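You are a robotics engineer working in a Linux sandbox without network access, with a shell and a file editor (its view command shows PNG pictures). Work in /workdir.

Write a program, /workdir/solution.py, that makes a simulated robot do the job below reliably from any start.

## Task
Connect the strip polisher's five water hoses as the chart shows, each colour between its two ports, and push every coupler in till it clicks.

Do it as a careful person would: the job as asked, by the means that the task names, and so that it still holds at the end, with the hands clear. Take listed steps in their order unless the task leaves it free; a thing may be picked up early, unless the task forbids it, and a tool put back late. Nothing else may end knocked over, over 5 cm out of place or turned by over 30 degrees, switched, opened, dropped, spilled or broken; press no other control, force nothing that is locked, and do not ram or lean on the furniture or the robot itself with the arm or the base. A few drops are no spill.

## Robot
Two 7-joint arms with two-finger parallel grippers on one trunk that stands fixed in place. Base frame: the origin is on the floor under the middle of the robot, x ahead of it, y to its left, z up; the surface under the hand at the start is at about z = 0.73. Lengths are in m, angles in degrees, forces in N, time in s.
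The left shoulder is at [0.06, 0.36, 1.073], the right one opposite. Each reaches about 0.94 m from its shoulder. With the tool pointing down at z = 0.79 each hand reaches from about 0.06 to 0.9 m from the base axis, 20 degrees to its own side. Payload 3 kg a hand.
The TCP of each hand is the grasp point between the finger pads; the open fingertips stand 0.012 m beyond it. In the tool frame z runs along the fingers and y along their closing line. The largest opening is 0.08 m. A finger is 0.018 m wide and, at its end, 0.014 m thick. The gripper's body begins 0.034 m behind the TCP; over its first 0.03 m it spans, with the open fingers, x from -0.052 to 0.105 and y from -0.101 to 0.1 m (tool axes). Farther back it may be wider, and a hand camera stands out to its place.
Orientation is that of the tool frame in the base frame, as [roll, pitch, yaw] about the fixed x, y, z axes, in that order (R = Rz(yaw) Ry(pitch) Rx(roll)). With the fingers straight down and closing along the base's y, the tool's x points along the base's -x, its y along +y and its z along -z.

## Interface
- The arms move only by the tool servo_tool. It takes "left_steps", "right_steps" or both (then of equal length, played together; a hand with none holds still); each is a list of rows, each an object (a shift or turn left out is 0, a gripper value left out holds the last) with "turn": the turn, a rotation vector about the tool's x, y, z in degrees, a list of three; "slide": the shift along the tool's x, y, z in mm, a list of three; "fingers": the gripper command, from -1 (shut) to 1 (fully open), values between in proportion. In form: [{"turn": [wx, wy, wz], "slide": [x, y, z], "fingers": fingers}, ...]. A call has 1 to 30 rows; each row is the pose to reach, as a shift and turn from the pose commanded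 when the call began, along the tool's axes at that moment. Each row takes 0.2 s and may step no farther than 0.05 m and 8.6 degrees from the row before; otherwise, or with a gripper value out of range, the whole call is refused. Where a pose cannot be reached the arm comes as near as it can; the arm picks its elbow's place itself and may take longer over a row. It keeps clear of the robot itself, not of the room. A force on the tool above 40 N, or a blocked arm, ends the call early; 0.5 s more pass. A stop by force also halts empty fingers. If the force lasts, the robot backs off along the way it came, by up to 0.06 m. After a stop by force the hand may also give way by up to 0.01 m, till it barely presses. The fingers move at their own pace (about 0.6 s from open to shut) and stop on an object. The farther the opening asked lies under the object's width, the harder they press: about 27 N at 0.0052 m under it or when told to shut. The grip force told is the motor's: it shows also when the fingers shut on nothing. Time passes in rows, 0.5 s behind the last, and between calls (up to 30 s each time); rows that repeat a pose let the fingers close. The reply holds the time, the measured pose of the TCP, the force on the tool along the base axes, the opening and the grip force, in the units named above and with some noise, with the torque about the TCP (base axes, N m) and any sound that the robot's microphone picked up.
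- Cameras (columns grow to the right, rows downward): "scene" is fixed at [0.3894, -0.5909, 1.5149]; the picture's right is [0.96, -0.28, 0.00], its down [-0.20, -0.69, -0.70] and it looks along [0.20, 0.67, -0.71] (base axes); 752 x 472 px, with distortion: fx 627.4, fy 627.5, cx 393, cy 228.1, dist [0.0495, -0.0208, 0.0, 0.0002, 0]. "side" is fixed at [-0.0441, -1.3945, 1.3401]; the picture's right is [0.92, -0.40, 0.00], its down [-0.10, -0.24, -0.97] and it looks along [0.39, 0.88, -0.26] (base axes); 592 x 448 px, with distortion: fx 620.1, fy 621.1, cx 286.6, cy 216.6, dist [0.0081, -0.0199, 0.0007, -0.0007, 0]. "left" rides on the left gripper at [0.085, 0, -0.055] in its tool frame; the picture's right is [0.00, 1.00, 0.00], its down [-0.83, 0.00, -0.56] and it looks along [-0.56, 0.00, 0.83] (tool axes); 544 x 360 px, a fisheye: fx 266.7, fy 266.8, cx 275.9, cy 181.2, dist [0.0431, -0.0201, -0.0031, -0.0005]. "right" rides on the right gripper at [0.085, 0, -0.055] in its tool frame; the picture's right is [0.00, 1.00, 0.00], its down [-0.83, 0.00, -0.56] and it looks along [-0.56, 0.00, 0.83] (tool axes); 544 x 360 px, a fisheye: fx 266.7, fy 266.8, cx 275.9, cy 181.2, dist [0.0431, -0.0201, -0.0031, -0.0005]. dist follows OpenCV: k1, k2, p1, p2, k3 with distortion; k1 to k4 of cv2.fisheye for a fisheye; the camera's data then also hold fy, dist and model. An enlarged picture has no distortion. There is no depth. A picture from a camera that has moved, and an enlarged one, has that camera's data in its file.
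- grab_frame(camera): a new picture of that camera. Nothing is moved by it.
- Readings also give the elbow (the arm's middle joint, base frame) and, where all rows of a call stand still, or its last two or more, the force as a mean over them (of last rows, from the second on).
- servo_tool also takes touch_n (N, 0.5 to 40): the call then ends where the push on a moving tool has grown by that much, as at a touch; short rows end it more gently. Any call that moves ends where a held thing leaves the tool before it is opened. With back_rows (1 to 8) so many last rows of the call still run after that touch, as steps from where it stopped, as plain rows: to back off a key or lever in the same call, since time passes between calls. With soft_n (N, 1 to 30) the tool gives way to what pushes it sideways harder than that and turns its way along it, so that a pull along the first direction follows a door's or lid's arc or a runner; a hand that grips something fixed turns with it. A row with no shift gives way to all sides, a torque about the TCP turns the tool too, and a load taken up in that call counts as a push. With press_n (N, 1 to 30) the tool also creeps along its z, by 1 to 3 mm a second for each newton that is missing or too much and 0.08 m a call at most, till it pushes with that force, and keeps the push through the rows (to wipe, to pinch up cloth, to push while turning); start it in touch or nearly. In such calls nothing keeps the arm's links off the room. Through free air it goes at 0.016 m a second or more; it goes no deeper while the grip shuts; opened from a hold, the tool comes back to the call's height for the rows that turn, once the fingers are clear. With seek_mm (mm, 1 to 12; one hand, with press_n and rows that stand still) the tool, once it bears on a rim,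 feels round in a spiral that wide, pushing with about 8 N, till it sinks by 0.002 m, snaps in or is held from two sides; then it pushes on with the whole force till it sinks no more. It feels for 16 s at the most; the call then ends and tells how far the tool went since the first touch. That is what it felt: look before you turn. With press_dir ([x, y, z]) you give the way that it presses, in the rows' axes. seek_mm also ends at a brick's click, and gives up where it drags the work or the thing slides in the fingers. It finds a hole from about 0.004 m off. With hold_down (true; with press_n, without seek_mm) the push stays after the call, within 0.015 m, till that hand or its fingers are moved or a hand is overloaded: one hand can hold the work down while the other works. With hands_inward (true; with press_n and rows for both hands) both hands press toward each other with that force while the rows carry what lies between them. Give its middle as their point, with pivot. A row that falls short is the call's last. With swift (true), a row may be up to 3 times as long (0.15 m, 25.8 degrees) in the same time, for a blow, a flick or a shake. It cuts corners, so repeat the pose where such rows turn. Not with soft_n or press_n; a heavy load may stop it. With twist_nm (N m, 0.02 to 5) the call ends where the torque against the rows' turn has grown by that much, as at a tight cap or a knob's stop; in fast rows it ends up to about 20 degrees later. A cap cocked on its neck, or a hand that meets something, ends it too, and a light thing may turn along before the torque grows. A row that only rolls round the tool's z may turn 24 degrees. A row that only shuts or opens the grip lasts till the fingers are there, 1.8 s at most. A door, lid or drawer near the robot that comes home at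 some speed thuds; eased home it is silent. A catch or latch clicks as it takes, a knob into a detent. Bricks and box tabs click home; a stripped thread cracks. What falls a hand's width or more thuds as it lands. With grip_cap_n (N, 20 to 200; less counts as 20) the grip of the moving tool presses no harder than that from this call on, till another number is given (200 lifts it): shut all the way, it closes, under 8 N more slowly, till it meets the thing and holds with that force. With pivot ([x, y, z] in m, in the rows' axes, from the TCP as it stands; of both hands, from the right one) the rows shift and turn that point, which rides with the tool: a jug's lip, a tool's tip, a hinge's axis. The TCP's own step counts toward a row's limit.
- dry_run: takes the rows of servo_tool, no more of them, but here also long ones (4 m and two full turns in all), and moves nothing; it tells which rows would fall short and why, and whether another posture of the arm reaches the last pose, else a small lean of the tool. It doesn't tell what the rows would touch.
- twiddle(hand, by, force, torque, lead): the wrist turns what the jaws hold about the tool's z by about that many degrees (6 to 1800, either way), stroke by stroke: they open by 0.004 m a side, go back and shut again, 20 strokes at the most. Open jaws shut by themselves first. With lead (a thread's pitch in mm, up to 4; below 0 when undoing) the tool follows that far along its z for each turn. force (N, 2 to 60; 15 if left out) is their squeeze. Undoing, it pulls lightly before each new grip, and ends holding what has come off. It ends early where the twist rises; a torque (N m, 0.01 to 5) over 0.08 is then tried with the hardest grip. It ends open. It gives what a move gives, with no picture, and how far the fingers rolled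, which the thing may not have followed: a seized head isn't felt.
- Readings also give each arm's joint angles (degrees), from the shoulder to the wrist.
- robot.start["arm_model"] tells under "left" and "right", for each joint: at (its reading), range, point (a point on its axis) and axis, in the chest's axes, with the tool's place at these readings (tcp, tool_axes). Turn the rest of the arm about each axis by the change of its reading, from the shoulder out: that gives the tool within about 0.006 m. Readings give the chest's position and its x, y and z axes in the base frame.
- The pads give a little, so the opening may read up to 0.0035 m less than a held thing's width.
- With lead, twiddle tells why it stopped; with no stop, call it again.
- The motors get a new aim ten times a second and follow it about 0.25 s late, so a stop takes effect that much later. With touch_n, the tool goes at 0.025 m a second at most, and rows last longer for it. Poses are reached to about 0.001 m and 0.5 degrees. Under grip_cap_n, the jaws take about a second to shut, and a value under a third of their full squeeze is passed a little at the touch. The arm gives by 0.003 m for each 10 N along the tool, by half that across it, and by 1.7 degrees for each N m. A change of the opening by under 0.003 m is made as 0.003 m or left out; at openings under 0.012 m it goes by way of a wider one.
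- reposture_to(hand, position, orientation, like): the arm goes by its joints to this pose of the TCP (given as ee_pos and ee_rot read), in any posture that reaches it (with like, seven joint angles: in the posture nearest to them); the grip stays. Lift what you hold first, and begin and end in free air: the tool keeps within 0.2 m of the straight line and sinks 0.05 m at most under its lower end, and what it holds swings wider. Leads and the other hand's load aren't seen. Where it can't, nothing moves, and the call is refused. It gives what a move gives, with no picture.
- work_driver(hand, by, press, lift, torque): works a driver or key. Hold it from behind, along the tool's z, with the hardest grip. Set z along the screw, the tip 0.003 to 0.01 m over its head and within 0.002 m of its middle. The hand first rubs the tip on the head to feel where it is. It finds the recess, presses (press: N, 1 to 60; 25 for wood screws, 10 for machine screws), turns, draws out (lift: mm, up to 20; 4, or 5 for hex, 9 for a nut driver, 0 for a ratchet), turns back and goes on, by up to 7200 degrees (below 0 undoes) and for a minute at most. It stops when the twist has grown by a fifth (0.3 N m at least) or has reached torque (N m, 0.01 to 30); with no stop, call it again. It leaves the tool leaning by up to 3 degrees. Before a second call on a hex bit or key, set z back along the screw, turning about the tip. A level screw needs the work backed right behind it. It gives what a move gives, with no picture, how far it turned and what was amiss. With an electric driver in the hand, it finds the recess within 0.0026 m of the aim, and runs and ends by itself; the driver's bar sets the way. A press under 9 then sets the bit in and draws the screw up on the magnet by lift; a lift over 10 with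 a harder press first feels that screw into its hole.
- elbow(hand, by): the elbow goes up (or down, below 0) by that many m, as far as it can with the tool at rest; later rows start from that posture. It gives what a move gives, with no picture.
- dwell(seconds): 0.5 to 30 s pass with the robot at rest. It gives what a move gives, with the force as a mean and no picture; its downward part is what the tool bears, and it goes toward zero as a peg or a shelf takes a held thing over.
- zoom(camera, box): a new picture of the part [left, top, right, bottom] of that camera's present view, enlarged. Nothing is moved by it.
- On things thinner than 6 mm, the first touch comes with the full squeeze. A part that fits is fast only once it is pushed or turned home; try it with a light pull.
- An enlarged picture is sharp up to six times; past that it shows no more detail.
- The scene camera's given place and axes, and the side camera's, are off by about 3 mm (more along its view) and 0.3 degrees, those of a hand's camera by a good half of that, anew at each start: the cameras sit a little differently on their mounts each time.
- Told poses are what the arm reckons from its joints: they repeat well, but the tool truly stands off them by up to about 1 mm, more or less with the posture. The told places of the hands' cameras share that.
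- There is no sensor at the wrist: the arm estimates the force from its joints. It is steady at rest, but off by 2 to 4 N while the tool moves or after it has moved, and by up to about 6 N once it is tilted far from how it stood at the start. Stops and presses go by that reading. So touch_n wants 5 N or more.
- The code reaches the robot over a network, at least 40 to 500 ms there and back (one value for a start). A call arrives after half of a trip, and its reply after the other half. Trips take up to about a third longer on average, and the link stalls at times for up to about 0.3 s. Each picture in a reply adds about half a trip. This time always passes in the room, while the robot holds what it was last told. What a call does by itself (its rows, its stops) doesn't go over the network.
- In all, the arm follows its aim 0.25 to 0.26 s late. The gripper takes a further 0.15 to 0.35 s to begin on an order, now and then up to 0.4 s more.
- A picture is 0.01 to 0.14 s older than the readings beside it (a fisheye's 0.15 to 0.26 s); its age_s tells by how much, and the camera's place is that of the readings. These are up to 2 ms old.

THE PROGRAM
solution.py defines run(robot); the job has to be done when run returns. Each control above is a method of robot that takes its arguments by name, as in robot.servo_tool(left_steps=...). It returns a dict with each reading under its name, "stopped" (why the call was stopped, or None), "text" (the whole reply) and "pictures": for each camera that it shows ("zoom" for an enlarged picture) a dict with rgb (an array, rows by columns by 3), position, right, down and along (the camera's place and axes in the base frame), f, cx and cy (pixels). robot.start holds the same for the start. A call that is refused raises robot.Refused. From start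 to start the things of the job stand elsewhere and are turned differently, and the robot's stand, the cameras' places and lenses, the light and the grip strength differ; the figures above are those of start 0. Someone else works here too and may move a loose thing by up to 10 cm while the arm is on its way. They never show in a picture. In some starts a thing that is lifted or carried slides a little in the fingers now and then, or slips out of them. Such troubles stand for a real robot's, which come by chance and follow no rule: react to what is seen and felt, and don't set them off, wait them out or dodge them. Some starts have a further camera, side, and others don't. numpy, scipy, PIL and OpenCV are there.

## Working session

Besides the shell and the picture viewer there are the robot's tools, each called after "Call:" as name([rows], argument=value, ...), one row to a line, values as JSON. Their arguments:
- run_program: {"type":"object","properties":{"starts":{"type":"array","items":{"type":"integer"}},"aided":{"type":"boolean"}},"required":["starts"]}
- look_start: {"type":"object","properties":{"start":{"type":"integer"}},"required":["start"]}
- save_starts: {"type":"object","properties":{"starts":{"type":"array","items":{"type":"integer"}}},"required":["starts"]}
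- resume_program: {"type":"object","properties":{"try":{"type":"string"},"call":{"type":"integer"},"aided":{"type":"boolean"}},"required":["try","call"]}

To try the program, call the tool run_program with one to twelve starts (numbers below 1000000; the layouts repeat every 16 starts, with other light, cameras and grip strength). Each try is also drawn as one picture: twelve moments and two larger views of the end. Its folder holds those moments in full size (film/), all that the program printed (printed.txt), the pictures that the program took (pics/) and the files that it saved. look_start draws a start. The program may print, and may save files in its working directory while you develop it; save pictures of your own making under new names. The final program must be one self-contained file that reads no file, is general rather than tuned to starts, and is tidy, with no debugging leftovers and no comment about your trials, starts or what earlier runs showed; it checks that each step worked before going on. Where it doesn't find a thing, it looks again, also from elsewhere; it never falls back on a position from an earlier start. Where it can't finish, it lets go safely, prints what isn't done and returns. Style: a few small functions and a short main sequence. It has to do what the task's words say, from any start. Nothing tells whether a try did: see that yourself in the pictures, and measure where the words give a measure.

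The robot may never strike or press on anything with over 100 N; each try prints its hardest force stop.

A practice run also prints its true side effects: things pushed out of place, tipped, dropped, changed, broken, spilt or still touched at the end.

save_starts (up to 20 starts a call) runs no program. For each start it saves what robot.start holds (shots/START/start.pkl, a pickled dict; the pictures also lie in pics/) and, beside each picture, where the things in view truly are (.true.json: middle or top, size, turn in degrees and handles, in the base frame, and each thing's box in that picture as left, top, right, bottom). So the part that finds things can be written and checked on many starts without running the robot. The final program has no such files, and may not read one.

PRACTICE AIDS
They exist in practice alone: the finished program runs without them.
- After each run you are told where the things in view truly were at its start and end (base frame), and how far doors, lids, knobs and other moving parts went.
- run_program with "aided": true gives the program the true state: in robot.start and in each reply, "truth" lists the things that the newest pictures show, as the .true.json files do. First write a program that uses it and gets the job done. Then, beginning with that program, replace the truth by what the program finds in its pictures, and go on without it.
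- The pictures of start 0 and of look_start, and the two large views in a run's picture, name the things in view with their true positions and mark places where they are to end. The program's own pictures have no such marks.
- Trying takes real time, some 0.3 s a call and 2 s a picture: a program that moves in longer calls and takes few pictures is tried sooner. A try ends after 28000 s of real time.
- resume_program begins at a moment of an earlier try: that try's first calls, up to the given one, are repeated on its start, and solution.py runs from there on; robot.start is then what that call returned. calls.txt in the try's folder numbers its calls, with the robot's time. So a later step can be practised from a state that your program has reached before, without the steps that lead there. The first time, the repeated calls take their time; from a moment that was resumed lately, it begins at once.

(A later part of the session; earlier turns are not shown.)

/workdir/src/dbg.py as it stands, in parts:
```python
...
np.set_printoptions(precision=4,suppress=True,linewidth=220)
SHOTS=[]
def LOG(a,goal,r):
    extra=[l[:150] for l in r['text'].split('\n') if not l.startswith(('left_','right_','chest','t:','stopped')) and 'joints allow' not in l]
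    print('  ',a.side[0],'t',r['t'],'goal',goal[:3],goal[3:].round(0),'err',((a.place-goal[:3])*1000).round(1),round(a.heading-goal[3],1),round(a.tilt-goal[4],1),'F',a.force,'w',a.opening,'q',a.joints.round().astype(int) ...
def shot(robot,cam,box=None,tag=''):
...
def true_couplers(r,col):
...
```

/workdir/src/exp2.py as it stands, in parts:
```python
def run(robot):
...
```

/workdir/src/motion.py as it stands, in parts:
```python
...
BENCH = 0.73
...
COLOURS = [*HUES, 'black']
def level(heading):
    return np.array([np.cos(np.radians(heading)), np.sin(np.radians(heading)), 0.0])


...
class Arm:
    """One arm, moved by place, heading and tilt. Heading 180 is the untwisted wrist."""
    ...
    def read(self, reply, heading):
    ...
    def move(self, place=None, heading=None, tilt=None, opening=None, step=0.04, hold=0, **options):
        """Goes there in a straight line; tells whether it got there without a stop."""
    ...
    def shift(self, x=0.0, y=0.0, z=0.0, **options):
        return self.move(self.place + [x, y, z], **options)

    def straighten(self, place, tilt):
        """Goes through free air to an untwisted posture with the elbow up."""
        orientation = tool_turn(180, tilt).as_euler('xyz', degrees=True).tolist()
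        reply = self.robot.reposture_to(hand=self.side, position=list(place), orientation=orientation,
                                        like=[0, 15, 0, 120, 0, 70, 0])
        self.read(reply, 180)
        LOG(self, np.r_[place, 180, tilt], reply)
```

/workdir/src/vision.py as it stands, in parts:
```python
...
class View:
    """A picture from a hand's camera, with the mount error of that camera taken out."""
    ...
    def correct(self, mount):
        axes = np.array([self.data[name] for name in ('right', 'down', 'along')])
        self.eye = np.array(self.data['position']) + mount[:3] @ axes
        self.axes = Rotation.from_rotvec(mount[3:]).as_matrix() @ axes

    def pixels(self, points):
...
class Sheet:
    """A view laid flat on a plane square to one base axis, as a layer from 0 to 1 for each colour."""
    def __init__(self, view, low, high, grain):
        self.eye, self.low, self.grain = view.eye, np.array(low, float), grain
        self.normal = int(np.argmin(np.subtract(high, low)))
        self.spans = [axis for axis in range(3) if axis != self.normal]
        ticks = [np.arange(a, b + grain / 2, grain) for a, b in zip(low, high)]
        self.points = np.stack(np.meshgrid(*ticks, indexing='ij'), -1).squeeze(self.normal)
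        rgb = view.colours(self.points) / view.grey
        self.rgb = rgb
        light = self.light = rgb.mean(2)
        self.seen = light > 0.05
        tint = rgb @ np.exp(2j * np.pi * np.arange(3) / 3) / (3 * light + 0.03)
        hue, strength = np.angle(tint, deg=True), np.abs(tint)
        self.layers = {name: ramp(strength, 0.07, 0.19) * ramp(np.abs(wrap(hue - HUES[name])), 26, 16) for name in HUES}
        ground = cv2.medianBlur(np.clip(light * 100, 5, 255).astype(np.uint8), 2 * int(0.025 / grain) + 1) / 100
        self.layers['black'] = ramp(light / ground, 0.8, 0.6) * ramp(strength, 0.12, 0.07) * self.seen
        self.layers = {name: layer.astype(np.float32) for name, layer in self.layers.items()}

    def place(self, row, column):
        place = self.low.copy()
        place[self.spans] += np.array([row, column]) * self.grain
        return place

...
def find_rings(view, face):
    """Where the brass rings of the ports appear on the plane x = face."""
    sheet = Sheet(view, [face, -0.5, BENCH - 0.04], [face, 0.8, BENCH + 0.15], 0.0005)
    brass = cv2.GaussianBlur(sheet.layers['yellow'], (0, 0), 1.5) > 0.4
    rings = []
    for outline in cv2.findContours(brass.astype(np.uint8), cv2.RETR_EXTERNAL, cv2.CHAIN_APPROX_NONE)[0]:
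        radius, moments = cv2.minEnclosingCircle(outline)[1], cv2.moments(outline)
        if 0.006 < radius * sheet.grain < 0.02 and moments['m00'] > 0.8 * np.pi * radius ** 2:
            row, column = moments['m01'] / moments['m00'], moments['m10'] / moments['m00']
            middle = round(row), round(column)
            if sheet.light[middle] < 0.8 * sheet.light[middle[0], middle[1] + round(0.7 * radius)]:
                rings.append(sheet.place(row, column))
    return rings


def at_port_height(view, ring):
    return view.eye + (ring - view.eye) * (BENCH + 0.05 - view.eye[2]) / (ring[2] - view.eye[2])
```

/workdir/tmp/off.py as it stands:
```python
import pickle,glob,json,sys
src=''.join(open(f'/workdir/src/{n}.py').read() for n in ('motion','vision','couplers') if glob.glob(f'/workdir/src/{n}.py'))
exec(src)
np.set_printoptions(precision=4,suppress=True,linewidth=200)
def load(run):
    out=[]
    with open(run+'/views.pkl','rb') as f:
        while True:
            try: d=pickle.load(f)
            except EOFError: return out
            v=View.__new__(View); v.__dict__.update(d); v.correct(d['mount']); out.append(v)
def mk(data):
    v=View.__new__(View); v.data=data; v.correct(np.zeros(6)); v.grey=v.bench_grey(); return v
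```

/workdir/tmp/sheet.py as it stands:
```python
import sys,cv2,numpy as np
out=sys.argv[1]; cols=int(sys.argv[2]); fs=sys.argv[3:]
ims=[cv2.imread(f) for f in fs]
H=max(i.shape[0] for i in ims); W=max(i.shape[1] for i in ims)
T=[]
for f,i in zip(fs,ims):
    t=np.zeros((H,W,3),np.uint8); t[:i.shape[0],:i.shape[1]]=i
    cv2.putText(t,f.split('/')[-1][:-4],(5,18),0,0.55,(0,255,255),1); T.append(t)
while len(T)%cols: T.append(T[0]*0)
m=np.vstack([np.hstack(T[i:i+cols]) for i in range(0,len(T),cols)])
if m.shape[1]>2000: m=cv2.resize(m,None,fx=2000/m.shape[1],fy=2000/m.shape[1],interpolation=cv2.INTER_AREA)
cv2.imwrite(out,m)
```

```bash
cd /workdir; cat >> src/vision.py <<'E'


def adjust_ports(sightings, sides):
    """Fits the ports' places and both cameras' mount errors to (view, ring) pairs; ports from left to right."""
    rough = np.array([at_port_height(view, ring) for view, ring in sightings])
    order = [i for i in np.argsort(-rough[:, 1]) if abs(rough[i, 0] - np.median(rough[:, 0])) < 0.03]
    groups = [g for g in np.split(order, np.flatnonzero(np.diff(rough[order, 1]) < -0.02) + 1) if len(g) > 1]
    seen = [(k, sightings[i][0], sightings[i][0].pixels(sightings[i][1])) for k, g in enumerate(groups) for i in g]

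    def misfit(values):
        mounts, ports = dict(zip(sides, values[:12].reshape(2, 6))), values[12:].reshape(-1, 3)
        for view in {view for _, view, _ in seen}:
            view.correct(mounts[view.side])
        errors = [(view.pixels(ports[k]) - pixel) / view.data['f'] / 0.0015 for k, view, pixel in seen]
        return np.r_[np.ravel(errors), values[:12] / np.tile(np.repeat([0.0015, 0.002], 3), 2)]

    guess = np.r_[np.zeros(12), np.ravel([rough[g].mean(0) for g in groups])]
    fit = least_squares(misfit, guess, x_scale=0.001, loss='soft_l1')
    global FIT; FIT = fit
    return fit.x[12:].reshape(-1, 3), fit.x[:12].reshape(2, 6)


def read_chart(view, face):
    """The colours of the chart's lines where they leave the port marks, from left to right."""
    sheet = Sheet(view, [face + 0.2, -0.3, BENCH + 0.17], [face + 0.2, 0.6, BENCH + 0.45], 0.001)
    names = np.array(COLOURS + [''])
    labels = np.argmax([sheet.layers[name] for name in COLOURS] + [sheet.light * 0 + 0.5], axis=0)
    readings = []
    for row in labels[::-1].T:
        runs = [run for run in np.split(row, np.flatnonzero(np.diff(row)) + 1) if 3 <= len(run) <= 14]
        colours = [str(names[run[0]]) for run in runs if names[run[0]]]
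        if sorted(colours) == sorted(COLOURS * 2):
            readings.append(tuple(colours))
    global READ; READ = readings
    best = max(readings, key=readings.count, default=None)
    return best if readings.count(best) >= 5 else None
E
cat > tmp/t6.py <<'E'
exec(open('/workdir/tmp/off.py').read())
import collections,time
for s in (0,5,7,8,12,15):
    V=load(f'/workdir/runs/008_start{s}')
    first=[v for v in V if v.tag=='first'][1:]
    P=np.array([at_port_height(v,r) for v in first for r in find_rings(v,.73)]); face=np.median(P[:,0])
    S=[(v,r) for v in first+[v for v in V if v.tag=='ports'] for r in find_rings(v,face)]
    print(s,len(P),[sum(1 for a,_ in S if a is v) for v in V if v.tag in('first','ports')])
    t=time.time(); ports,m=adjust_ports(S,['left','right']); print(round(time.time()-t,1),'rms',np.sqrt((FIT.fun[:-12]**2).mean()).round(2),np.abs(FIT.fun[:-12]).max().round(1))
    print((ports.T*1000).round(1)); print((m*1000).round(1))
    for v in V:
        if v.tag=='chart': print(read_chart(v,face),collections.Counter(READ).most_common(3)[0][1] if READ else 0,len(READ))
E
python tmp/t6.py; python tmp/sheet.py tmp/b.png 4 $(ls runs/008_start7/pics/*.png | grep -v 000_ | head -12); python -c "
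import cv2;i=cv2.imread('tmp/b.png');cv2.imwrite('tmp/b.png',cv2.resize(i,None,fx=.7,fy=.7,interpolation=cv2.INTER_AREA))"
```

```text
0 11 [0, 5, 6, 6, 7, 6, 5, 6, 4]
0.3 rms 0.62 2.0
[[ 681.4  681.   680.6  680.5  680.2  679.9  679.2  678.2  677.6  677.1]
 [ 453.7  385.   294.3  250.   205.9  161.9   65.7    2.8  -81.6 -165.8]
 [ 779.9  780.3  780.8  780.9  781.3  781.6  772.   783.1  783.8  784.4]]
[[ 2.3  1.2  1.6  1.6  3.6 -1.5]
 [-1.9  1.5  2.2  0.1  3.8  1.2]]
('black', 'blue', 'blue', 'red', 'yellow', 'green', 'black', 'green', 'red', 'yellow') 29 29
('black', 'blue', 'blue', 'red', 'yellow', 'green', 'black', 'green', 'red', 'yellow') 31 31
5 9 [0, 3, 5, 6, 6, 3, 4, 7, 4]
0.2 rms 0.48 1.5
[[677.7 677.6 677.6 677.7 677.4 678.8 678.8 678.5 678.2]
 [484.1 394.3 350.3 306.3 262.1 167.1 103.5  17.8 -67.6]
 [782.8 783.  782.8 782.6 782.8 771.5 781.5 781.4 781.5]]
[[-0.5  0.8  1.7  0.3 -5.1  0.3]
 [-2.2 -2.1 -2.2  0.8 -1.6 -0.4]]
('black', 'blue', 'blue', 'red', 'yellow', 'green', 'black', 'green', 'red', 'yellow') 28 28
('black', 'blue', 'blue', 'red', 'yellow', 'green', 'black', 'green', 'red', 'yellow') 31 31
7 9 [0, 5, 4, 5, 6, 4, 4, 6, 4]
0.4 rms 0.7 3.7
[[ 780.5  780.3  779.9  779.8  779.2  779.   779.   779. ]
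 [ 294.4  250.2  206.1  162.1   66.1    2.9  -82.  -167. ]
 [ 784.5  784.7  785.1  785.1  775.2  785.8  785.9  786.1]]
[[-1.1  1.4  0.5  6.4 -0.9 -1. ]
 [-1.8  4.6  0.7 -0.   0.  -0.5]]
('black', 'blue', 'blue', 'red', 'yellow', 'green', 'black', 'green', 'red', 'yellow') 8 8
None 1 1
8 11 [0, 5, 6, 6, 7, 6, 5, 8, 5]
0.4 rms 1.04 6.7
[[ 678.2  678.2  678.5  678.7  678.8  678.8  679.4  679.9  679.9  680.2]
 [ 454.8  386.6  296.6  252.5  208.4  164.5   68.     4.7  -80.9 -166.5]
 [ 782.4  782.6  782.6  782.5  782.6  782.8  772.5  782.3  782.4  782.2]]
[[ 2.2  3.   1.7 -0.1  0.6  4.4]
 [-1.6  1.1 -2.9  1.2 -5.4  0.5]]
('black', 'blue', 'blue', 'red', 'yellow', 'green', 'black', 'green', 'red', 'yellow') 30 30
('black', 'blue', 'blue', 'red', 'yellow', 'green', 'black', 'green', 'red', 'yellow') 30 30
12 10 [0, 4, 6, 6, 6, 4, 5, 7, 5]
0.4 rms 1.14 6.7
[[ 728.6  728.2  728.8  728.6  729.1  728.8  730.7  731.   731.6  732.1]
 [ 503.3  435.7  346.   302.1  258.1  214.   118.4   54.6  -31.6 -118.1]
 [ 785.6  785.1  784.2  784.1  783.4  783.7  772.6  782.2  781.6  781. ]]
[[ 0.3  2.1 -0.3  4.5  0.   0.4]
 [-2.6 -0.  -3.5  0.9 -5.9  1.5]]
('black', 'blue', 'blue', 'red', 'yellow', 'green', 'black', 'green', 'red', 'yellow') 29 29
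('black', 'blue', 'blue', 'red', 'yellow', 'green', 'black', 'green', 'red', 'yellow') 30 30
15 10 [0, 4, 6, 6, 7, 6, 5, 8, 5]
0.3 rms 0.84 2.4
[[ 779.6  779.4  779.6  780.1  780.4  780.7  780.8  780.7  780.7  780.7]
 [ 507.2  438.1  347.   302.6  258.2  213.8  116.9   53.2  -32.6 -118.3]
 [ 779.5  780.6  781.8  781.9  782.1  782.9  773.2  783.4  783.7  784. ]]
[[ 1.   3.  -3.7  1.   2.5  5.2]
 [-2.   2.1 -0.8  5.  -4.4  0.6]]
('black', 'blue', 'blue', 'red', 'yellow', 'green', 'black', 'green', 'red', 'yellow') 27 28
('black', 'blue', 'blue', 'red', 'yellow', 'green', 'black', 'green', 'red', 'yellow') 30 30
```

View /workdir/tmp/b.png

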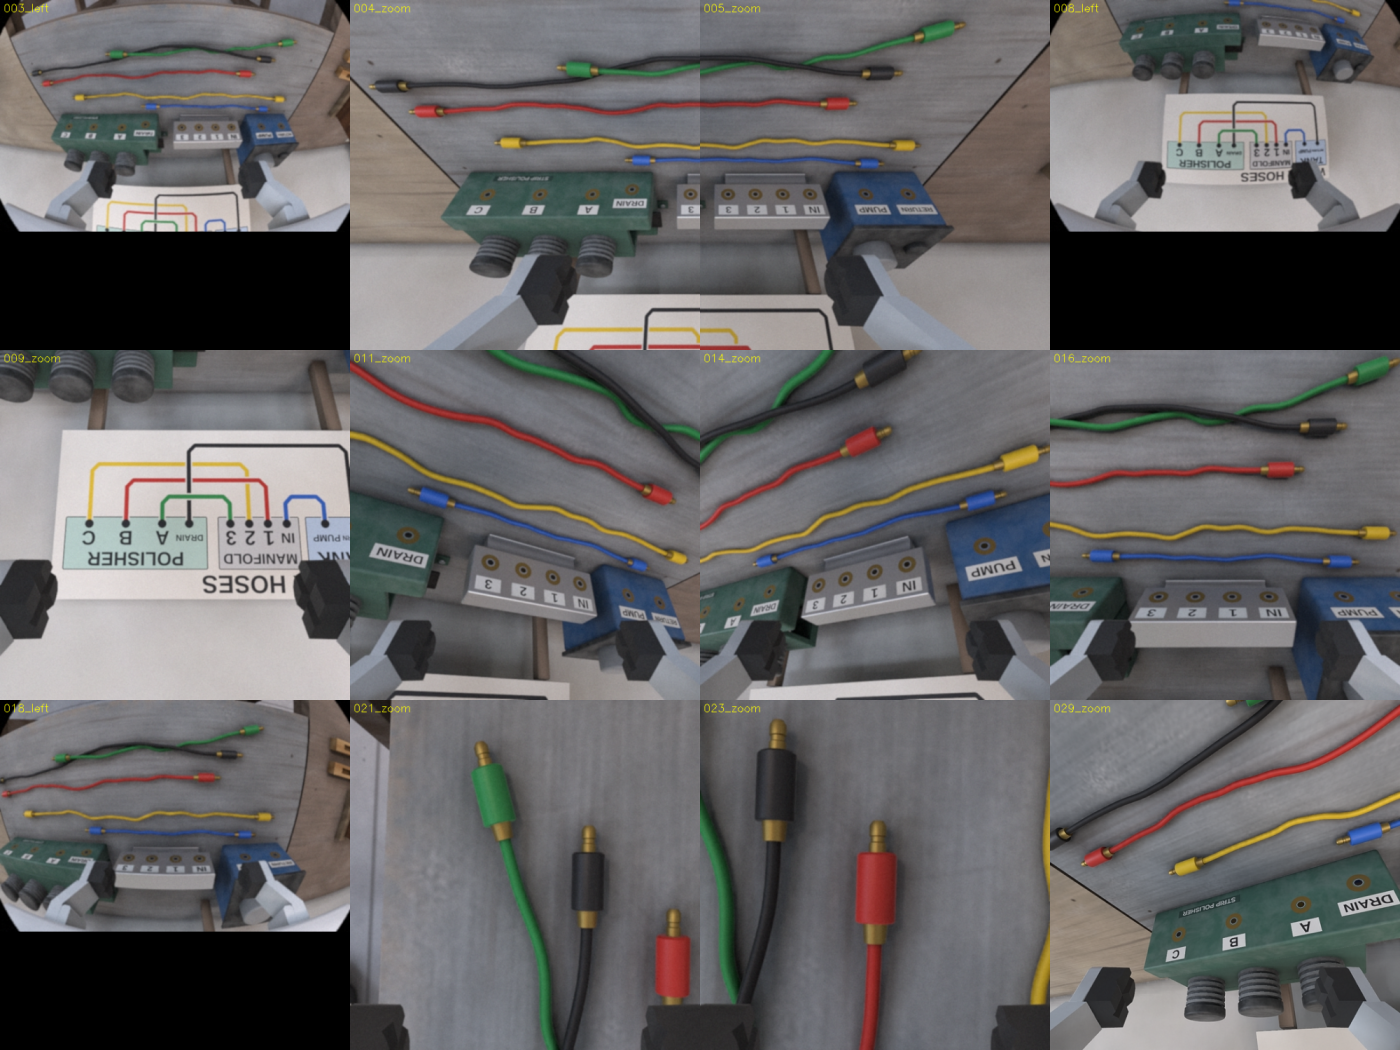

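```bash
cd /workdir; python - <<'E'
s=open('src/vision.py').read()
s=s.replace("        tint = rgb @","        tint = self.tint = rgb @")
s=s.replace("cv2.GaussianBlur(sheet.layers['yellow'], (0, 0), 1.5) > 0.4","cv2.GaussianBlur((sheet.tint * np.exp(-0.5j)).real, (0, 0), 1.5) > 0.06")
s=s.replace("""        return np.r_[np.ravel(errors), values""","""        off_row = (ports - np.median(ports, axis=0))[:, ::2]
        return np.r_[np.ravel(errors), np.tanh(off_row / 0.003).ravel() * 8, values""")
open('src/vision.py','w').write(s)
s=open('tmp/t6.py').read()
s=s.replace("FIT.fun[:-12]","FIT.fun[:-32]").replace("    for v in V:\n        if v.tag=='chart'","    for v in V:\n        if 0")
s=s.replace("print((ports.T*1000).round(1));","print((ports[:,1]*1000).round(1),(np.median(ports,0)*1000).round(1),(ports[:,2].min()*1000).round(1));")
s+='''    for v in V:
        if v.tag in('first','ports') and v.data.get('model')!='fisheye':
            E=[]
            for a,r in S:
                if a is v:
                    v.correct(np.zeros(6)); px=v.pixels(r); v.correct(m[0 if v.side=='left' else 1]); e=v.pixels(ports)-px; E.append(e[np.argmin(np.abs(e).sum(1))]/v.data['f']*1000)
            if s in (8,12): print('   ',v.side,v.data['age_s'],np.round(E,1).T.tolist())
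'''
open('tmp/t6.py','w').write(s)
E
python tmp/t6.py
```

```text
0 11 [0, 5, 6, 6, 8, 6, 5, 7, 4]
0.8 rms 1.03 3.0
[ 453.4  385.1  294.8  250.6  206.4  162.4   66.1    2.9  -82.4 -167.7] [679.8 184.4 781.6] 771.5
[[ 2.5  1.1  1.3  2.   2.3 -2.1]
 [-2.6  1.4  0.9 -0.9  2.6  0.1]]
5 10 [0, 3, 7, 7, 8, 6, 4, 7, 4]
0.5 rms 0.69 2.5
[552.1 484.2 394.3 350.4 306.4 262.5 167.2 103.6  18.4 -66.7] [677.6 284.4 781.9] 771.9
[[-0.8  0.5  2.4 -0.6 -6.   0.7]
 [-1.5 -2.3 -1.5  1.  -1.   0.6]]
7 11 [0, 5, 6, 7, 8, 6, 4, 6, 4]
0.5 rms 0.78 3.0
[ 452.1  384.4  294.3  250.3  206.4  162.5   66.7    3.5  -81.8 -166.7] [779.6 184.4 784.8] 774.6
[[-1.6  1.5  1.3  5.6 -3.1 -1.8]
 [-1.6  4.2  1.  -0.1 -0.2 -1.1]]
8 11 [0, 5, 6, 6, 8, 6, 5, 8, 5]
0.8 rms 1.08 6.7
[ 455.   386.8  296.7  252.7  208.6  164.6   68.2    4.9  -80.6 -166.1] [679.1 186.6 782.7] 772.8
[[ 2.9  3.7  1.5 -1.   2.2  3.3]
 [-0.9  0.9 -3.   1.9 -4.  -0.5]]
    left 0.182 [[0.5, 0.1, 0.3, 0.0, 0.5], [-0.6, -0.4, -0.6, -0.6, -0.8]]
    left 0.189 [[-0.2, -0.3, -0.5, -0.6, -0.2, 0.3], [-0.2, -0.1, -0.2, -0.1, -0.1, -0.1]]
    left 0.2 [[-2.1, -2.5, -2.8, -3.0, -2.2, -1.3], [-0.9, -0.7, -0.6, -0.8, -0.5, 0.3]]
    left 0.176 [[-0.3, -0.2, 0.0, 0.1, -0.1, 0.0, -0.9, -1.2], [0.7, 0.5, 0.5, 0.1, 0.2, 0.3, 0.5, 0.3]]
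    left 0.199 [[10.1, 6.9, 3.8, 3.1, 2.6, 2.1], [0.6, 0.4, 0.6, 0.9, 0.5, 0.8]]
    right 0.232 [[-0.1, 0.2, 0.3, -0.3, -0.8], [-0.0, 0.1, -0.2, -0.2, -0.2]]
    right 0.216 [[0.7, 0.9, 0.7, 1.2, 1.0, 0.6, 0.8, 0.8], [-0.2, 0.3, -0.0, 0.3, 0.9, 0.8, 1.0, 1.5]]
    right 0.225 [[-2.0, -1.2, -0.7, -0.8, -1.6], [-0.3, -0.5, -0.6, -0.8, -1.1]]
12 10 [0, 4, 6, 6, 8, 6, 5, 8, 5]
0.5 rms 1.4 7.5
[ 503.1  435.3  345.4  301.4  257.5  213.5  117.5   54.   -31.5 -117. ] [729.1 235.5 783.4] 773.6
[[ 0.1  1.1 -0.2  6.3  1.5  2.2]
 [-2.6  0.  -3.3  0.8 -4.6  2.6]]
    left 0.218 [[0.7, -0.5, -1.4, -2.0], [-0.2, -0.5, -0.3, -0.4]]
    left 0.238 [[-0.5, -0.2, 0.3, 0.3, 0.2, 0.4], [1.7, 1.4, 0.9, 0.7, 0.5, 0.4]]
    left 0.216 [[-2.3, -1.9, -1.2, -0.8, -0.5, 0.4], [-1.9, -1.7, -1.1, -0.5, -0.2, 1.0]]
    left 0.235 [[0.4, 1.3, 2.4, 2.7, 3.2, 3.5, 4.7, 4.6], [-1.2, -0.6, -0.2, 0.3, 0.3, 1.2, 3.0, 3.4]]
    left 0.22 [[0.6, 0.1, -0.3, -0.7, -1.0, -1.0], [-0.3, -0.4, 0.0, 0.1, 0.3, 0.5]]
    right 0.179 [[-11.2, -4.6, -4.0, -3.4, -3.5], [-3.3, -1.8, -2.5, -1.8, -1.4]]
    right 0.175 [[0.2, 0.9, 1.2, 2.3, 3.4, 3.5, 4.1, 5.7], [-0.3, -0.1, -0.4, 0.1, 1.6, 1.1, 1.5, 1.9]]
    right 0.187 [[-0.0, -0.5, -0.4, 0.0, -0.4], [0.8, 1.0, 0.1, 0.5, 0.1]]
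15 10 [0, 4, 6, 6, 8, 6, 5, 8, 5]
0.5 rms 0.95 2.6
[ 507.4  438.4  347.4  303.   258.5  214.   117.2   53.5  -32.6 -118.7] [780.3 236.3 782.6] 773.2
[[ 1.8  4.7 -4.4 -2.2  3.2  0.9]
 [-1.8  0.5 -1.2  7.9 -4.5 -2.4]]
```

```bash
cd /workdir; python - <<'E'
s=open('src/dbg.py').read()
s=s.replace("    print('  ',a.side[0],","    say('  ',a.side[0],")
s=s.replace("SHOTS=[]","""SHOTS=[]
def say(*a):
    with open('log.txt','a') as f: print(*a,file=f)""")
s=s.replace("l[:150]","l[:300]")
open('src/dbg.py','w').write(s)
s=open('src/vision.py').read()
s=s.replace("0.8 * np.pi * radius ** 2","0.85 * np.pi * radius ** 2")
open('src/vision.py','w').write(s)
E
cat > src/exp3.py <<'E'
def run(robot):
    L,R=Arm(robot,'left'),Arm(robot,'right')
    R.move([.45,-.35,1.05],180,0)
    L.move([.52,.15,1.02],180,-15,hold=2)
    TAG[0]='first'; View(L); first=[View(L,[50,60,290,300]),View(L,[260,60,500,300])]
    P=np.array([at_port_height(v,r) for v in first for r in find_rings(v,.73)])
    face=np.median(P[:,0]); mid=(P[:,1].min()+P[:,1].max())/2
    V=list(first)
    for A,B in ((L,R),(R,L)):
        o=A.out; TAG[0]='ports'
        A.move([face-.15,mid+o*.08,.92],180+o*25,-20,hold=3); V.append(View(A,[120,20,430,300]))
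        A.move([face-.15,mid+o*.26,.92],180-o*25,-20,hold=3); V.append(View(A,[120,20,430,300]))
        A.move([face-.09,mid+o*.18,.95],180,10,hold=3); V.append(View(A,[120,20,430,300]))
        A.straighten([.45,.1+o*.4,1.05],0)
    ports,m=adjust_ports([(v,r) for v in V for r in find_rings(v,face)],['left','right'])
    face=round(face/.05-.6)*.05+.03
    for A,col,i,k,off in ((L,'black',0,0,(0,.005)),(L,'red',0,3,(.005,-.003)),(R,'red',-1,8,(0,-.007))):
        o=A.out
        A.move([face-.12,mid+o*.19,.97],180,12,hold=1)
        c,h,_=true_couplers(robot.grab_frame(camera=A.side),col)[i]; h=h%360
        g=c-0.008*level(h); g[2]=.7465
        A.move(g+[0,0,.1],h,35,opening=.024,hold=2); TAG[0]='hover'; View(A,[185,95,365,275]); say('TRUE',c,h)
        A.move(g+[0,0,.015]); A.move(g-[0,0,.004],touch_n=5); A.shift(z=.001); A.move(opening=0,hold=3); A.shift(z=.06)
        if A.opening>.012:
            port=np.array([face,ports[k,1]+off[0],.782+off[1]]); H=0 if o>0 else 360
            A.move(port+[-.075,0,.02],H,35); A.move(port+[-.05,0,.008],H,35,hold=2); TAG[0]='held'; View(A,[190,150,360,320])
            A.move(port+[-.02,0,.008],H,35,touch_n=6)
            A.move(hold=0,press_n=25,seek_mm=8,press_dir=A.turn.inv().apply([1,0,0]).tolist())
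            say(A.reply['text'][:600].replace('\n',' | '))
            print(col,off,'end',(A.place-port+[0,off[0],off[1]]).round(4),'snap' in A.reply['text'],A.force)
            A.move(hold=2); A.shift(x=-.008,touch_n=10); print('  pull',A.reply['stopped'] is not None,A.force,(A.place-port)[0].round(4))
            A.shift(x=.001); A.move(opening=.026,hold=2); A.shift(x=-.03,z=.05)
        A.move([face-.17,A.place[1],.93],180-o*90,35)
        A.straighten([.45,.1+o*.4,1.05],0)
E
cat src/motion.py src/vision.py src/dbg.py src/exp3.py > solution.py
```

```text
(no output)
```

Call:
run_program(starts=[5,7,8,14], aided=true)

```text
start 5: the program ran to its end; ended at 172 s after 82 calls; force stops 1, the hardest at 40 N; side effects: none; picture: runs/009_start5/film.png
truly, at the start (base frame, m): blue hose middle [0.653, 0.276, 0.734]; blue coupler middle [0.652, 0.433, 0.738], turned -7.0 degrees; blue coupler middle [0.653, 0.118, 0.738], turned -6.0 degrees; yellow hose middle [0.571, 0.209, 0.734]; yellow coupler middle [0.563, 0.481, 0.738], turned -5.0 degrees; yellow coupler middle [0.576, -0.063, 0.738], turned -4.0 degrees; red hose middle [0.529, 0.235, 0.734]; red coupler middle [0.52, 0.487, 0.738], turned -1.0 degrees; red coupler middle [0.537, -0.018, 0.738], turned 0.0 degrees; black hose middle [0.468, 0.177, 0.734]; black coupler middle [0.435, 0.457, 0.738], turned -1.0 degrees; black coupler middle [0.503, -0.104, 0.738], turned 5.0 degrees; green hose middle [0.464, 0.163, 0.737]; green coupler middle [0.544, 0.326, 0.739], turned -129.0 degrees; green coupler middle [0.42, -0.012, 0.738], turned 2.0 degrees
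truly, at the end (base frame, m): blue hose middle [0.653, 0.276, 0.734]; blue coupler middle [0.652, 0.433, 0.738], turned 15.0 degrees; blue coupler middle [0.653, 0.118, 0.738], turned 0.0 degrees; yellow hose middle [0.573, 0.208, 0.734]; yellow coupler middle [0.577, 0.481, 0.738], turned -6.0 degrees; yellow coupler middle [0.574, -0.064, 0.738], turned -2.0 degrees; red hose middle [0.554, 0.194, 0.74]; red coupler middle [0.646, 0.386, 0.748], turned 158.0 degrees; red coupler middle [0.63, -0.026, 0.739], turned -54.0 degrees; black hose middle [0.542, 0.346, 0.747]; black coupler middle [0.665, 0.553, 0.782], turned -20.0 degrees; black coupler middle [0.478, 0.074, 0.738], turned 4.0 degrees; green hose middle [0.497, 0.152, 0.737]; green coupler middle [0.556, 0.324, 0.738], turned -14.0 degrees; green coupler middle [0.417, -0.012, 0.738], turned -39.0 degrees; slotted rail middle [0.433, 0.82, 0.742], turned -89.0 degrees
black (0, 0.005) end [-0.0206  0.0008  0.0093] True [-3.9  1.2 -0.6]
  pull True [-5.6  1.5  0. ] -0.0218
red (0.005, -0.003) end [-0.0243  0.0008  0.0073] False [-4.5  1.2  0.9]
  pull False [-0.9  1.7  0.1] -0.0317
red (0, -0.007) end [-0.03    0.0022  0.0064] False [-1.6  0.8 -4. ]
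  pull False [ 1.1  1.7 -2.1] -0.0369

start 7: the program ran to its end; ended at 147 s after 82 calls; force stops 0; side effects: none; picture: runs/009_start7/film.png
truly, at the start (base frame, m): blue hose middle [0.749, 0.239, 0.734]; blue coupler middle [0.753, 0.397, 0.738], turned -8.0 degrees; blue coupler middle [0.744, 0.082, 0.738], turned -8.0 degrees; yellow hose middle [0.711, 0.162, 0.734]; yellow coupler middle [0.713, 0.434, 0.738], turned -7.0 degrees; yellow coupler middle [0.706, -0.111, 0.738], turned -7.0 degrees; red hose middle [0.644, 0.056, 0.734]; red coupler middle [0.637, 0.308, 0.738], turned 3.0 degrees; red coupler middle [0.648, -0.197, 0.738], turned 6.0 degrees; black hose middle [0.596, 0.065, 0.735]; black coupler middle [0.595, 0.347, 0.738], turned 1.0 degrees; black coupler middle [0.61, -0.218, 0.738], turned 12.0 degrees; green hose middle [0.582, 0.208, 0.735]; green coupler middle [0.547, 0.386, 0.738], turned 17.0 degrees; green coupler middle [0.588, 0.026, 0.739], turned -109.0 degrees
truly, at the end (base frame, m): blue hose middle [0.749, 0.239, 0.734]; blue coupler middle [0.753, 0.397, 0.738], turned -8.0 degrees; blue coupler middle [0.744, 0.082, 0.738], turned -8.0 degrees; yellow hose middle [0.711, 0.162, 0.734]; yellow coupler middle [0.713, 0.434, 0.738], turned -7.0 degrees; yellow coupler middle [0.706, -0.111, 0.738], turned -7.0 degrees; red hose middle [0.664, 0.085, 0.761]; red coupler middle [0.764, 0.252, 0.782], turned -45.0 degrees; red coupler middle [0.765, -0.08, 0.782], turned -115.0 degrees; black hose middle [0.622, 0.26, 0.747]; black coupler middle [0.762, 0.453, 0.782], turned -39.0 degrees; black coupler middle [0.6, -0.016, 0.738], turned -175.0 degrees; green hose middle [0.594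, 0.292, 0.735]; green coupler middle [0.55, 0.467, 0.738], turned 22.0 degrees; green coupler middle [0.587, 0.113, 0.739], turned -161.0 degrees; slotted rail middle [0.533, 0.72, 0.742], turned -89.0 degrees
black (0, 0.005) end [-0.0196 -0.0009  0.0098] True [-3.6 -2.2 -0.8]
  pull True [-12.1  -2.9   2.7] -0.0237
red (0.005, -0.003) end [-0.0192  0.      0.0092] True [-3.6 -0.9  0.9]
  pull True [-7.4 -1.9  1.4] -0.0218
red (0, -0.007) end [-0.0206  0.0021  0.0081] True [-1.7 -0.1 -2.6]
  pull True [-5.  -1.2  0.1] -0.0233

start 8: the program ran to its end; ended at 144 s after 82 calls; force stops 0; side effects: none; picture: runs/009_start8/film.png
truly, at the start (base frame, m): blue hose middle [0.616, 0.106, 0.734]; blue coupler middle [0.601, 0.262, 0.738], turned 5.0 degrees; blue coupler middle [0.619, -0.052, 0.738], turned 0.0 degrees; yellow hose middle [0.597, 0.078, 0.734]; yellow coupler middle [0.587, 0.351, 0.738], turned -2.0 degrees; yellow coupler middle [0.613, -0.194, 0.738], turned -1.0 degrees; red hose middle [0.525, 0.072, 0.734]; red coupler middle [0.53, 0.324, 0.738], turned -4.0 degrees; red coupler middle [0.518, -0.181, 0.738], turned -3.0 degrees; black hose middle [0.434, 0.08, 0.734]; black coupler middle [0.426, 0.362, 0.738], turned -4.0 degrees; black coupler middle [0.442, -0.203, 0.738], turned -3.0 degrees; green hose middle [0.461, 0.081, 0.734]; green coupler middle [0.46, 0.263, 0.738], turned -4.0 degrees; green coupler middle [0.464, -0.102, 0.738], turned -6.0 degrees
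truly, at the end (base frame, m): blue hose middle [0.616, 0.106, 0.734]; blue coupler middle [0.601, 0.262, 0.738], turned 5.0 degrees; blue coupler middle [0.619, -0.052, 0.738], turned 0.0 degrees; yellow hose middle [0.597, 0.078, 0.734]; yellow coupler middle [0.587, 0.351, 0.738], turned -2.0 degrees; yellow coupler middle [0.613, -0.194, 0.738], turned -1.0 degrees; red hose middle [0.563, 0.085, 0.761]; red coupler middle [0.664, 0.252, 0.782], turned -11.0 degrees; red coupler middle [0.664, -0.08, 0.782], turned 178.0 degrees; black hose middle [0.485, 0.281, 0.746]; black coupler middle [0.665, 0.454, 0.782], turned -148.0 degrees; black coupler middle [0.423, 0.018, 0.738], turned 106.0 degrees; green hose middle [0.461, 0.081, 0.734]; green coupler middle [0.46, 0.263, 0.738], turned -2.0 degrees; green coupler middle [0.464, -0.102, 0.738], turned -6.0 degrees; slotted rail middle [0.433, 0.72, 0.742], turned -89.0 degrees
black (0, 0.005) end [-0.0212  0.0006  0.0089] True [-4.1 -0.2 -1.9]
  pull True [-6.3  1.1 -1.1] -0.0229
red (0.005, -0.003) end [-0.023   0.0008  0.0088] True [-3.9 -0.1 -4.7]
  pull True [-6.2  1.2 -3. ] -0.0252
red (0, -0.007) end [-0.0215  0.      0.0078] True [-1.  -1.5  2.2]
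  pull True [-5.2 -1.7  3.3] -0.0241

start 14: the program ran to its end; ended at 168 s after 82 calls; force stops 1, the hardest at 40 N; side effects: none; picture: runs/009_start14/film.png
truly, at the start (base frame, m): blue hose middle [0.674, 0.266, 0.734]; blue coupler middle [0.673, 0.423, 0.738], turned -7.0 degrees; blue coupler middle [0.675, 0.108, 0.738], turned -6.0 degrees; yellow hose middle [0.627, 0.071, 0.734]; yellow coupler middle [0.616, 0.343, 0.738], turned -5.0 degrees; yellow coupler middle [0.635, -0.202, 0.738], turned -4.0 degrees; red hose middle [0.579, 0.142, 0.734]; red coupler middle [0.573, 0.394, 0.738], turned -2.0 degrees; red coupler middle [0.583, -0.111, 0.738], turned -1.0 degrees; black hose middle [0.545, 0.202, 0.734]; black coupler middle [0.551, 0.485, 0.738], turned -7.0 degrees; black coupler middle [0.539, -0.08, 0.738], turned -6.0 degrees; green hose middle [0.491, 0.095, 0.734]; green coupler middle [0.509, 0.277, 0.738], turned -10.0 degrees; green coupler middle [0.477, -0.087, 0.738], turned -11.0 degrees
truly, at the end (base frame, m): blue hose middle [0.674, 0.266, 0.734]; blue coupler middle [0.673, 0.423, 0.738], turned -5.0 degrees; blue coupler middle [0.675, 0.108, 0.738], turned -3.0 degrees; yellow hose middle [0.627, 0.071, 0.734]; yellow coupler middle [0.616, 0.343, 0.738], turned 1.0 degrees; yellow coupler middle [0.635, -0.202, 0.738], turned -2.0 degrees; red hose middle [0.612, 0.085, 0.746]; red coupler middle [0.697, 0.292, 0.739], turned -141.0 degrees; red coupler middle [0.712, -0.08, 0.781], turned -151.0 degrees; black hose middle [0.614, 0.163, 0.737]; black coupler middle [0.719, 0.388, 0.738], turned -4.0 degrees; black coupler middle [0.494, -0.075, 0.739], turned 174.0 degrees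; green hose middle [0.491, 0.095, 0.734]; green coupler middle [0.509, 0.277, 0.738], turned -8.0 degrees; green coupler middle [0.476, -0.087, 0.738], turned -17.0 degrees; slotted rail middle [0.483, 0.72, 0.742], turned -89.0 degrees
black (0, 0.005) end [-0.0267  0.0011  0.0123] False [-1.8  2.1 -2.8]
  pull True [-4.5  3.9  2.4] -0.0288
red (0.005, -0.003) end [-0.0192  0.0029  0.0006] False [-2.4  1.4 -0.6]
  pull False [ 0.   2.2 -0.2] -0.0265
red (0, -0.007) end [-0.0217  0.0007  0.0071] True [-1.  -0.3 -0.3]
  pull True [-10.   -2.8   1.9] -0.0257
```

```bash
cd /workdir; sed -i 's/(0,5,7,8,12,15)/(5,7,8,14)/; s/008_start/009_start/; s/s in (8,12)/s in (8,)/' tmp/t6.py; python tmp/t6.py; tail -n +12 runs/009_start14/log.txt | cut -c1-420 | head -24
```

```text
5 10 [0, 3, 7, 6, 8, 6, 5, 7, 4]
0.7 rms 0.53 1.6
[552.2 484.4 394.7 350.7 306.8 263.2 166.9 103.9  18.9 -65.9] [677.8 285.  781.9] 771.9
[[-0.5  0.7  3.  -0.5 -6.5  1.1]
 [-1.2 -1.8 -0.3  0.6 -1.1  1.9]]
7 11 [0, 5, 6, 6, 8, 6, 5, 7, 4]
0.6 rms 0.74 2.2
[ 453.6  385.5  295.3  251.2  207.3  163.2   67.1    4.1  -80.9 -166. ] [778.2 185.2 781.4] 771.3
[[ 0.5 -0.9  1.6  2.4 -0.4 -1. ]
 [ 0.2  1.4  3.3 -1.1  2.  -2.3]]
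8 11 [0, 5, 6, 6, 8, 6, 5, 7, 5]
0.9 rms 0.27 0.7
[ 453.8  385.8  295.9  252.   208.   164.    68.2    5.2  -79.7 -164.6] [676.9 186.  780.8] 770.8
[[ 1.2  0.3  2.5 -0.2 -0.2  3.1]
 [ 0.1 -1.  -0.8  0.2 -1.4 -1.5]]
    left 0.182 [[-0.2, 0.1, -0.0, -0.2, -0.4], [-0.3, -0.2, -0.2, -0.0, 0.1]]
    left 0.199 [[-0.4, -0.1, -0.1, -0.1, 0.1, 0.3], [0.0, 0.1, -0.2, -0.0, 0.1, -0.2]]
    left 0.204 [[-0.4, -0.5, -0.7, -1.0, -0.8, -0.8], [-0.2, -0.1, -0.1, -0.3, -0.3, 0.1]]
    left 0.182 [[0.5, 0.6, 0.6, 0.7, 0.5, 0.6, 0.5, 0.3], [0.4, 0.3, 0.3, 0.2, 0.3, 0.3, 0.3, 0.4]]
    left 0.205 [[0.1, -0.0, 0.3, 0.3, 0.4, 0.3], [0.1, -0.2, -0.1, -0.0, -0.1, -0.3]]
    right 0.22 [[0.1, -0.5, -0.8, -1.0, -0.9], [-0.3, -0.2, -0.3, -0.2, -0.3]]
    right 0.237 [[0.4, 0.2, 0.5, 0.8, 0.5, 0.2, -0.2], [0.4, 0.2, 0.2, 0.6, 0.4, 0.3, 0.4]]
    right 0.211 [[-0.3, -0.4, 0.0, 0.5, 0.9], [0.3, -0.1, -0.3, -0.3, -0.7]]
14 11 [0, 5, 6, 6, 8, 6, 5, 7, 5]
0.6 rms 0.33 1.4
[ 452.7  384.8  294.8  250.8  206.9  163.    67.4    4.4  -80.5 -165.4] [727.6 185.  780.9] 770.9
[[ 0.2  1.4 -0.1 -1.9 -3.2  2.6]
 [-2.1  0.8 -2.4  0.8 -2.4 -0.1]]
   l t 42.5 goal [0.5507 0.477  0.8465] [88. 35.] err [-0.2  1.3  0.3] -0.2 0.2 F [1.7 1.7 4.5] w 0.0246 q [-12  17   5 134 -64  41 -46] 
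TRUE [0.551 0.485 0.738] 87.51044707800084
   l t 44.4 goal [0.5507 0.477  0.7615] [87. 35.] err [-0.1 -0.9  0.5] 0.1 0.0 F [2.6 2.8 2.5] w 0.0246 q [-10  30   2 129 -73  38 -34] 
   l t 46.3 goal [0.5507 0.477  0.7425] [87. 35.] err [-0.6 -0.3  2.8] -0.1 0.0 F [1.8 3.4 4.7] w 0.0246 q [-10  33   2 128 -74  37 -32] stopped in row 1 (left hand): the force on the too
   l t 47.3 goal [0.5501 0.4767 0.7463] [87. 35.] err [0.  0.3 0. ] 0.0 -0.2 F [3.9 2.6 5.1] w 0.0246 q [-10  33   2 128 -73  37 -34] 
   l t 48.9 goal [0.5501 0.477  0.7463] [87. 35.] err [-0.2  0.   0. ] -0.0 0.1 F [3.  1.7 5.6] w 0.0153 q [-10  33   2 128 -74  37 -32] 
   l t 50.2 goal [0.5499 0.477  0.8063] [87. 35.] err [0.1 0.2 0.1] -0.0 0.1 F [1.3 2.5 4.6] w 0.0153 q [-11  23   3 132 -68  39 -40] 
   l t 53.2 goal [0.655  0.4527 0.807 ] [ 0. 35.] err [ 0.2 -0.5 -0.2] 0.1 0.2 F [0.2 3.7 1.4] w 0.0153 q [ -34   39   19  108 -149   -2  -53] 
   l t 54.6 goal [0.68   0.4527 0.795 ] [ 0. 35.] err [-0.7  0.5  0.4] -0.3 -0.1 F [ 2.1  1.8 -1.6] w 0.0153 q [ -30   43   15  102 -142   -4  -59] 
   l t 57.0 goal [0.71   0.4527 0.795 ] [ 0. 35.] err [-14.    0.4   0. ] 0.3 0.1 F [1.8 3.1 0.9] w 0.0153 q [ -26   44   11   99 -139   -5  -60] stopped in row 1 (left hand): the force on the too
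   l t 65.1 goal [0.696  0.4531 0.795 ] [ 0. 35.] err [ 7.3  0.7 -0.7] -0.4 -2.3 F [-1.8  2.1 -2.8] w 0.0153 q [ -18   46    1   94 -134  -12  -60] stopped in row 1 (left hand): it sank and bears ag the left tool went since the first touch: [0.007, 0.0006, -0.001]
t: 65.1 | left_ee_pos: [0.7033, 0.4538, 0.7943] | left_ee_rot: [179.9, -32.8, -0.1] | left_force: [-1.8, 2.1, -2.8] | left_mean force: [-8.57, 2.81, -1.56] | left_moment: [-0.16, -0.23, -0.1] | left_opening: 0.0153 | left_grasp_force: 42.2 | left_joint angles: [-17.7, 45.8, 1.2, 94.4, -134.3, -11.8, -59.9] | left_elbow: [0.3309, 0.4451, 1.2341] | right_ee_pos: [0.4501, -0.2995, 1.0498] | right_ee_rot: [180.0, 0.0, 18
   l t 66.5 goal [0.7033 0.4538 0.7943] [-0. 33.] err [ 0.   0.  -0.1] 0.0 0.0 F [-2.2  2.4 -2.7] w 0.0153 q [ -18   46    1   94 -134  -12  -60] 
   l t 67.8 goal [0.6953 0.4538 0.7942] [-0. 33.] err [5.9 0.  0.4] 0.1 0.1 F [-4.5  3.9  2.4] w 0.0153 q [ -19   46    2   95 -134  -11  -60] stopped in row 1 (left hand): the force on the too
   l t 68.8 goal [0.7022 0.4538 0.7946] [-0. 33.] err [-0.9  0.   0.2] -0.0 -0.6 F [-7.8  2.3  3.1] w 0.0153 q [ -16   46    0   94 -134  -12  -60] 
   l t 70.6 goal [0.7013 0.4538 0.7948] [-0. 32.] err [ 2.7  0.4 -1. ] 0.0 0.1 F [1.  3.3 0.4] w 0.0261 q [ -16   46   -1   94 -133  -13  -60] 
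   l t 71.8 goal [0.674  0.4542 0.8438] [-0. 32.] err [-0.1 -0.6 -1. ] 0.0 0.2 F [1.3 3.2 1. ] w 0.0261 q [ -17   36    0  103 -134  -13  -60] 
   l t 75.8 goal [0.56   0.4536 0.93  ] [90. 35.] err [-0.8  0.6  1.2] -0.1 0.0 F [-0.2  2.7  2.7] w 0.0261 q [ -7   7   5 134 -50  50 -55] 
   l t 78.0 goal [0.45 0.5  1.05] [180.   0.] err [-0.2 -0.3  0.7] 0.3 -0.3 F [ 1.8  2.9 -0.3] w 0.0261 q [-20 -22   0 145   0  57 -20] 
   l t 80.4 goal [0.61  0.332 0.97 ] [180.  12.] err [-1.2 -0.7 -2. ] -0.2 0.1 F [-1.3  2.7 -0.4] w 0.0261 q [ -9  14  12 115  -3  64   5] 
   l t 84.4 goal [0.5724 0.386  0.8465] [93. 35.] err [-0.9 -0.4  0.5] -0.1 0.1 F [2.6 2.3 3.2] w 0.0231 q [ -5  21  11 128 -53  51 -41] 
TRUE [0.572 0.394 0.738] 92.6025622024998
   l t 86.3 goal [0.5724 0.386  0.7615] [93. 35.] err [0.7 0.1 0.1] 0.0 -0.0 F [1.6 2.1 4.9] w 0.0231 q [ -3  33   7 123 -60  47 -33] 
   l t 88.0 goal [0.5724 0.386  0.7425] [93. 35.] err [0.4 0.1 9.2] 0.1 0.0 F [2.  2.8 2.3] w 0.0231 q [ -4  35   8 123 -61  47 -31] stopped in row 1 (left hand): the force on the too
```

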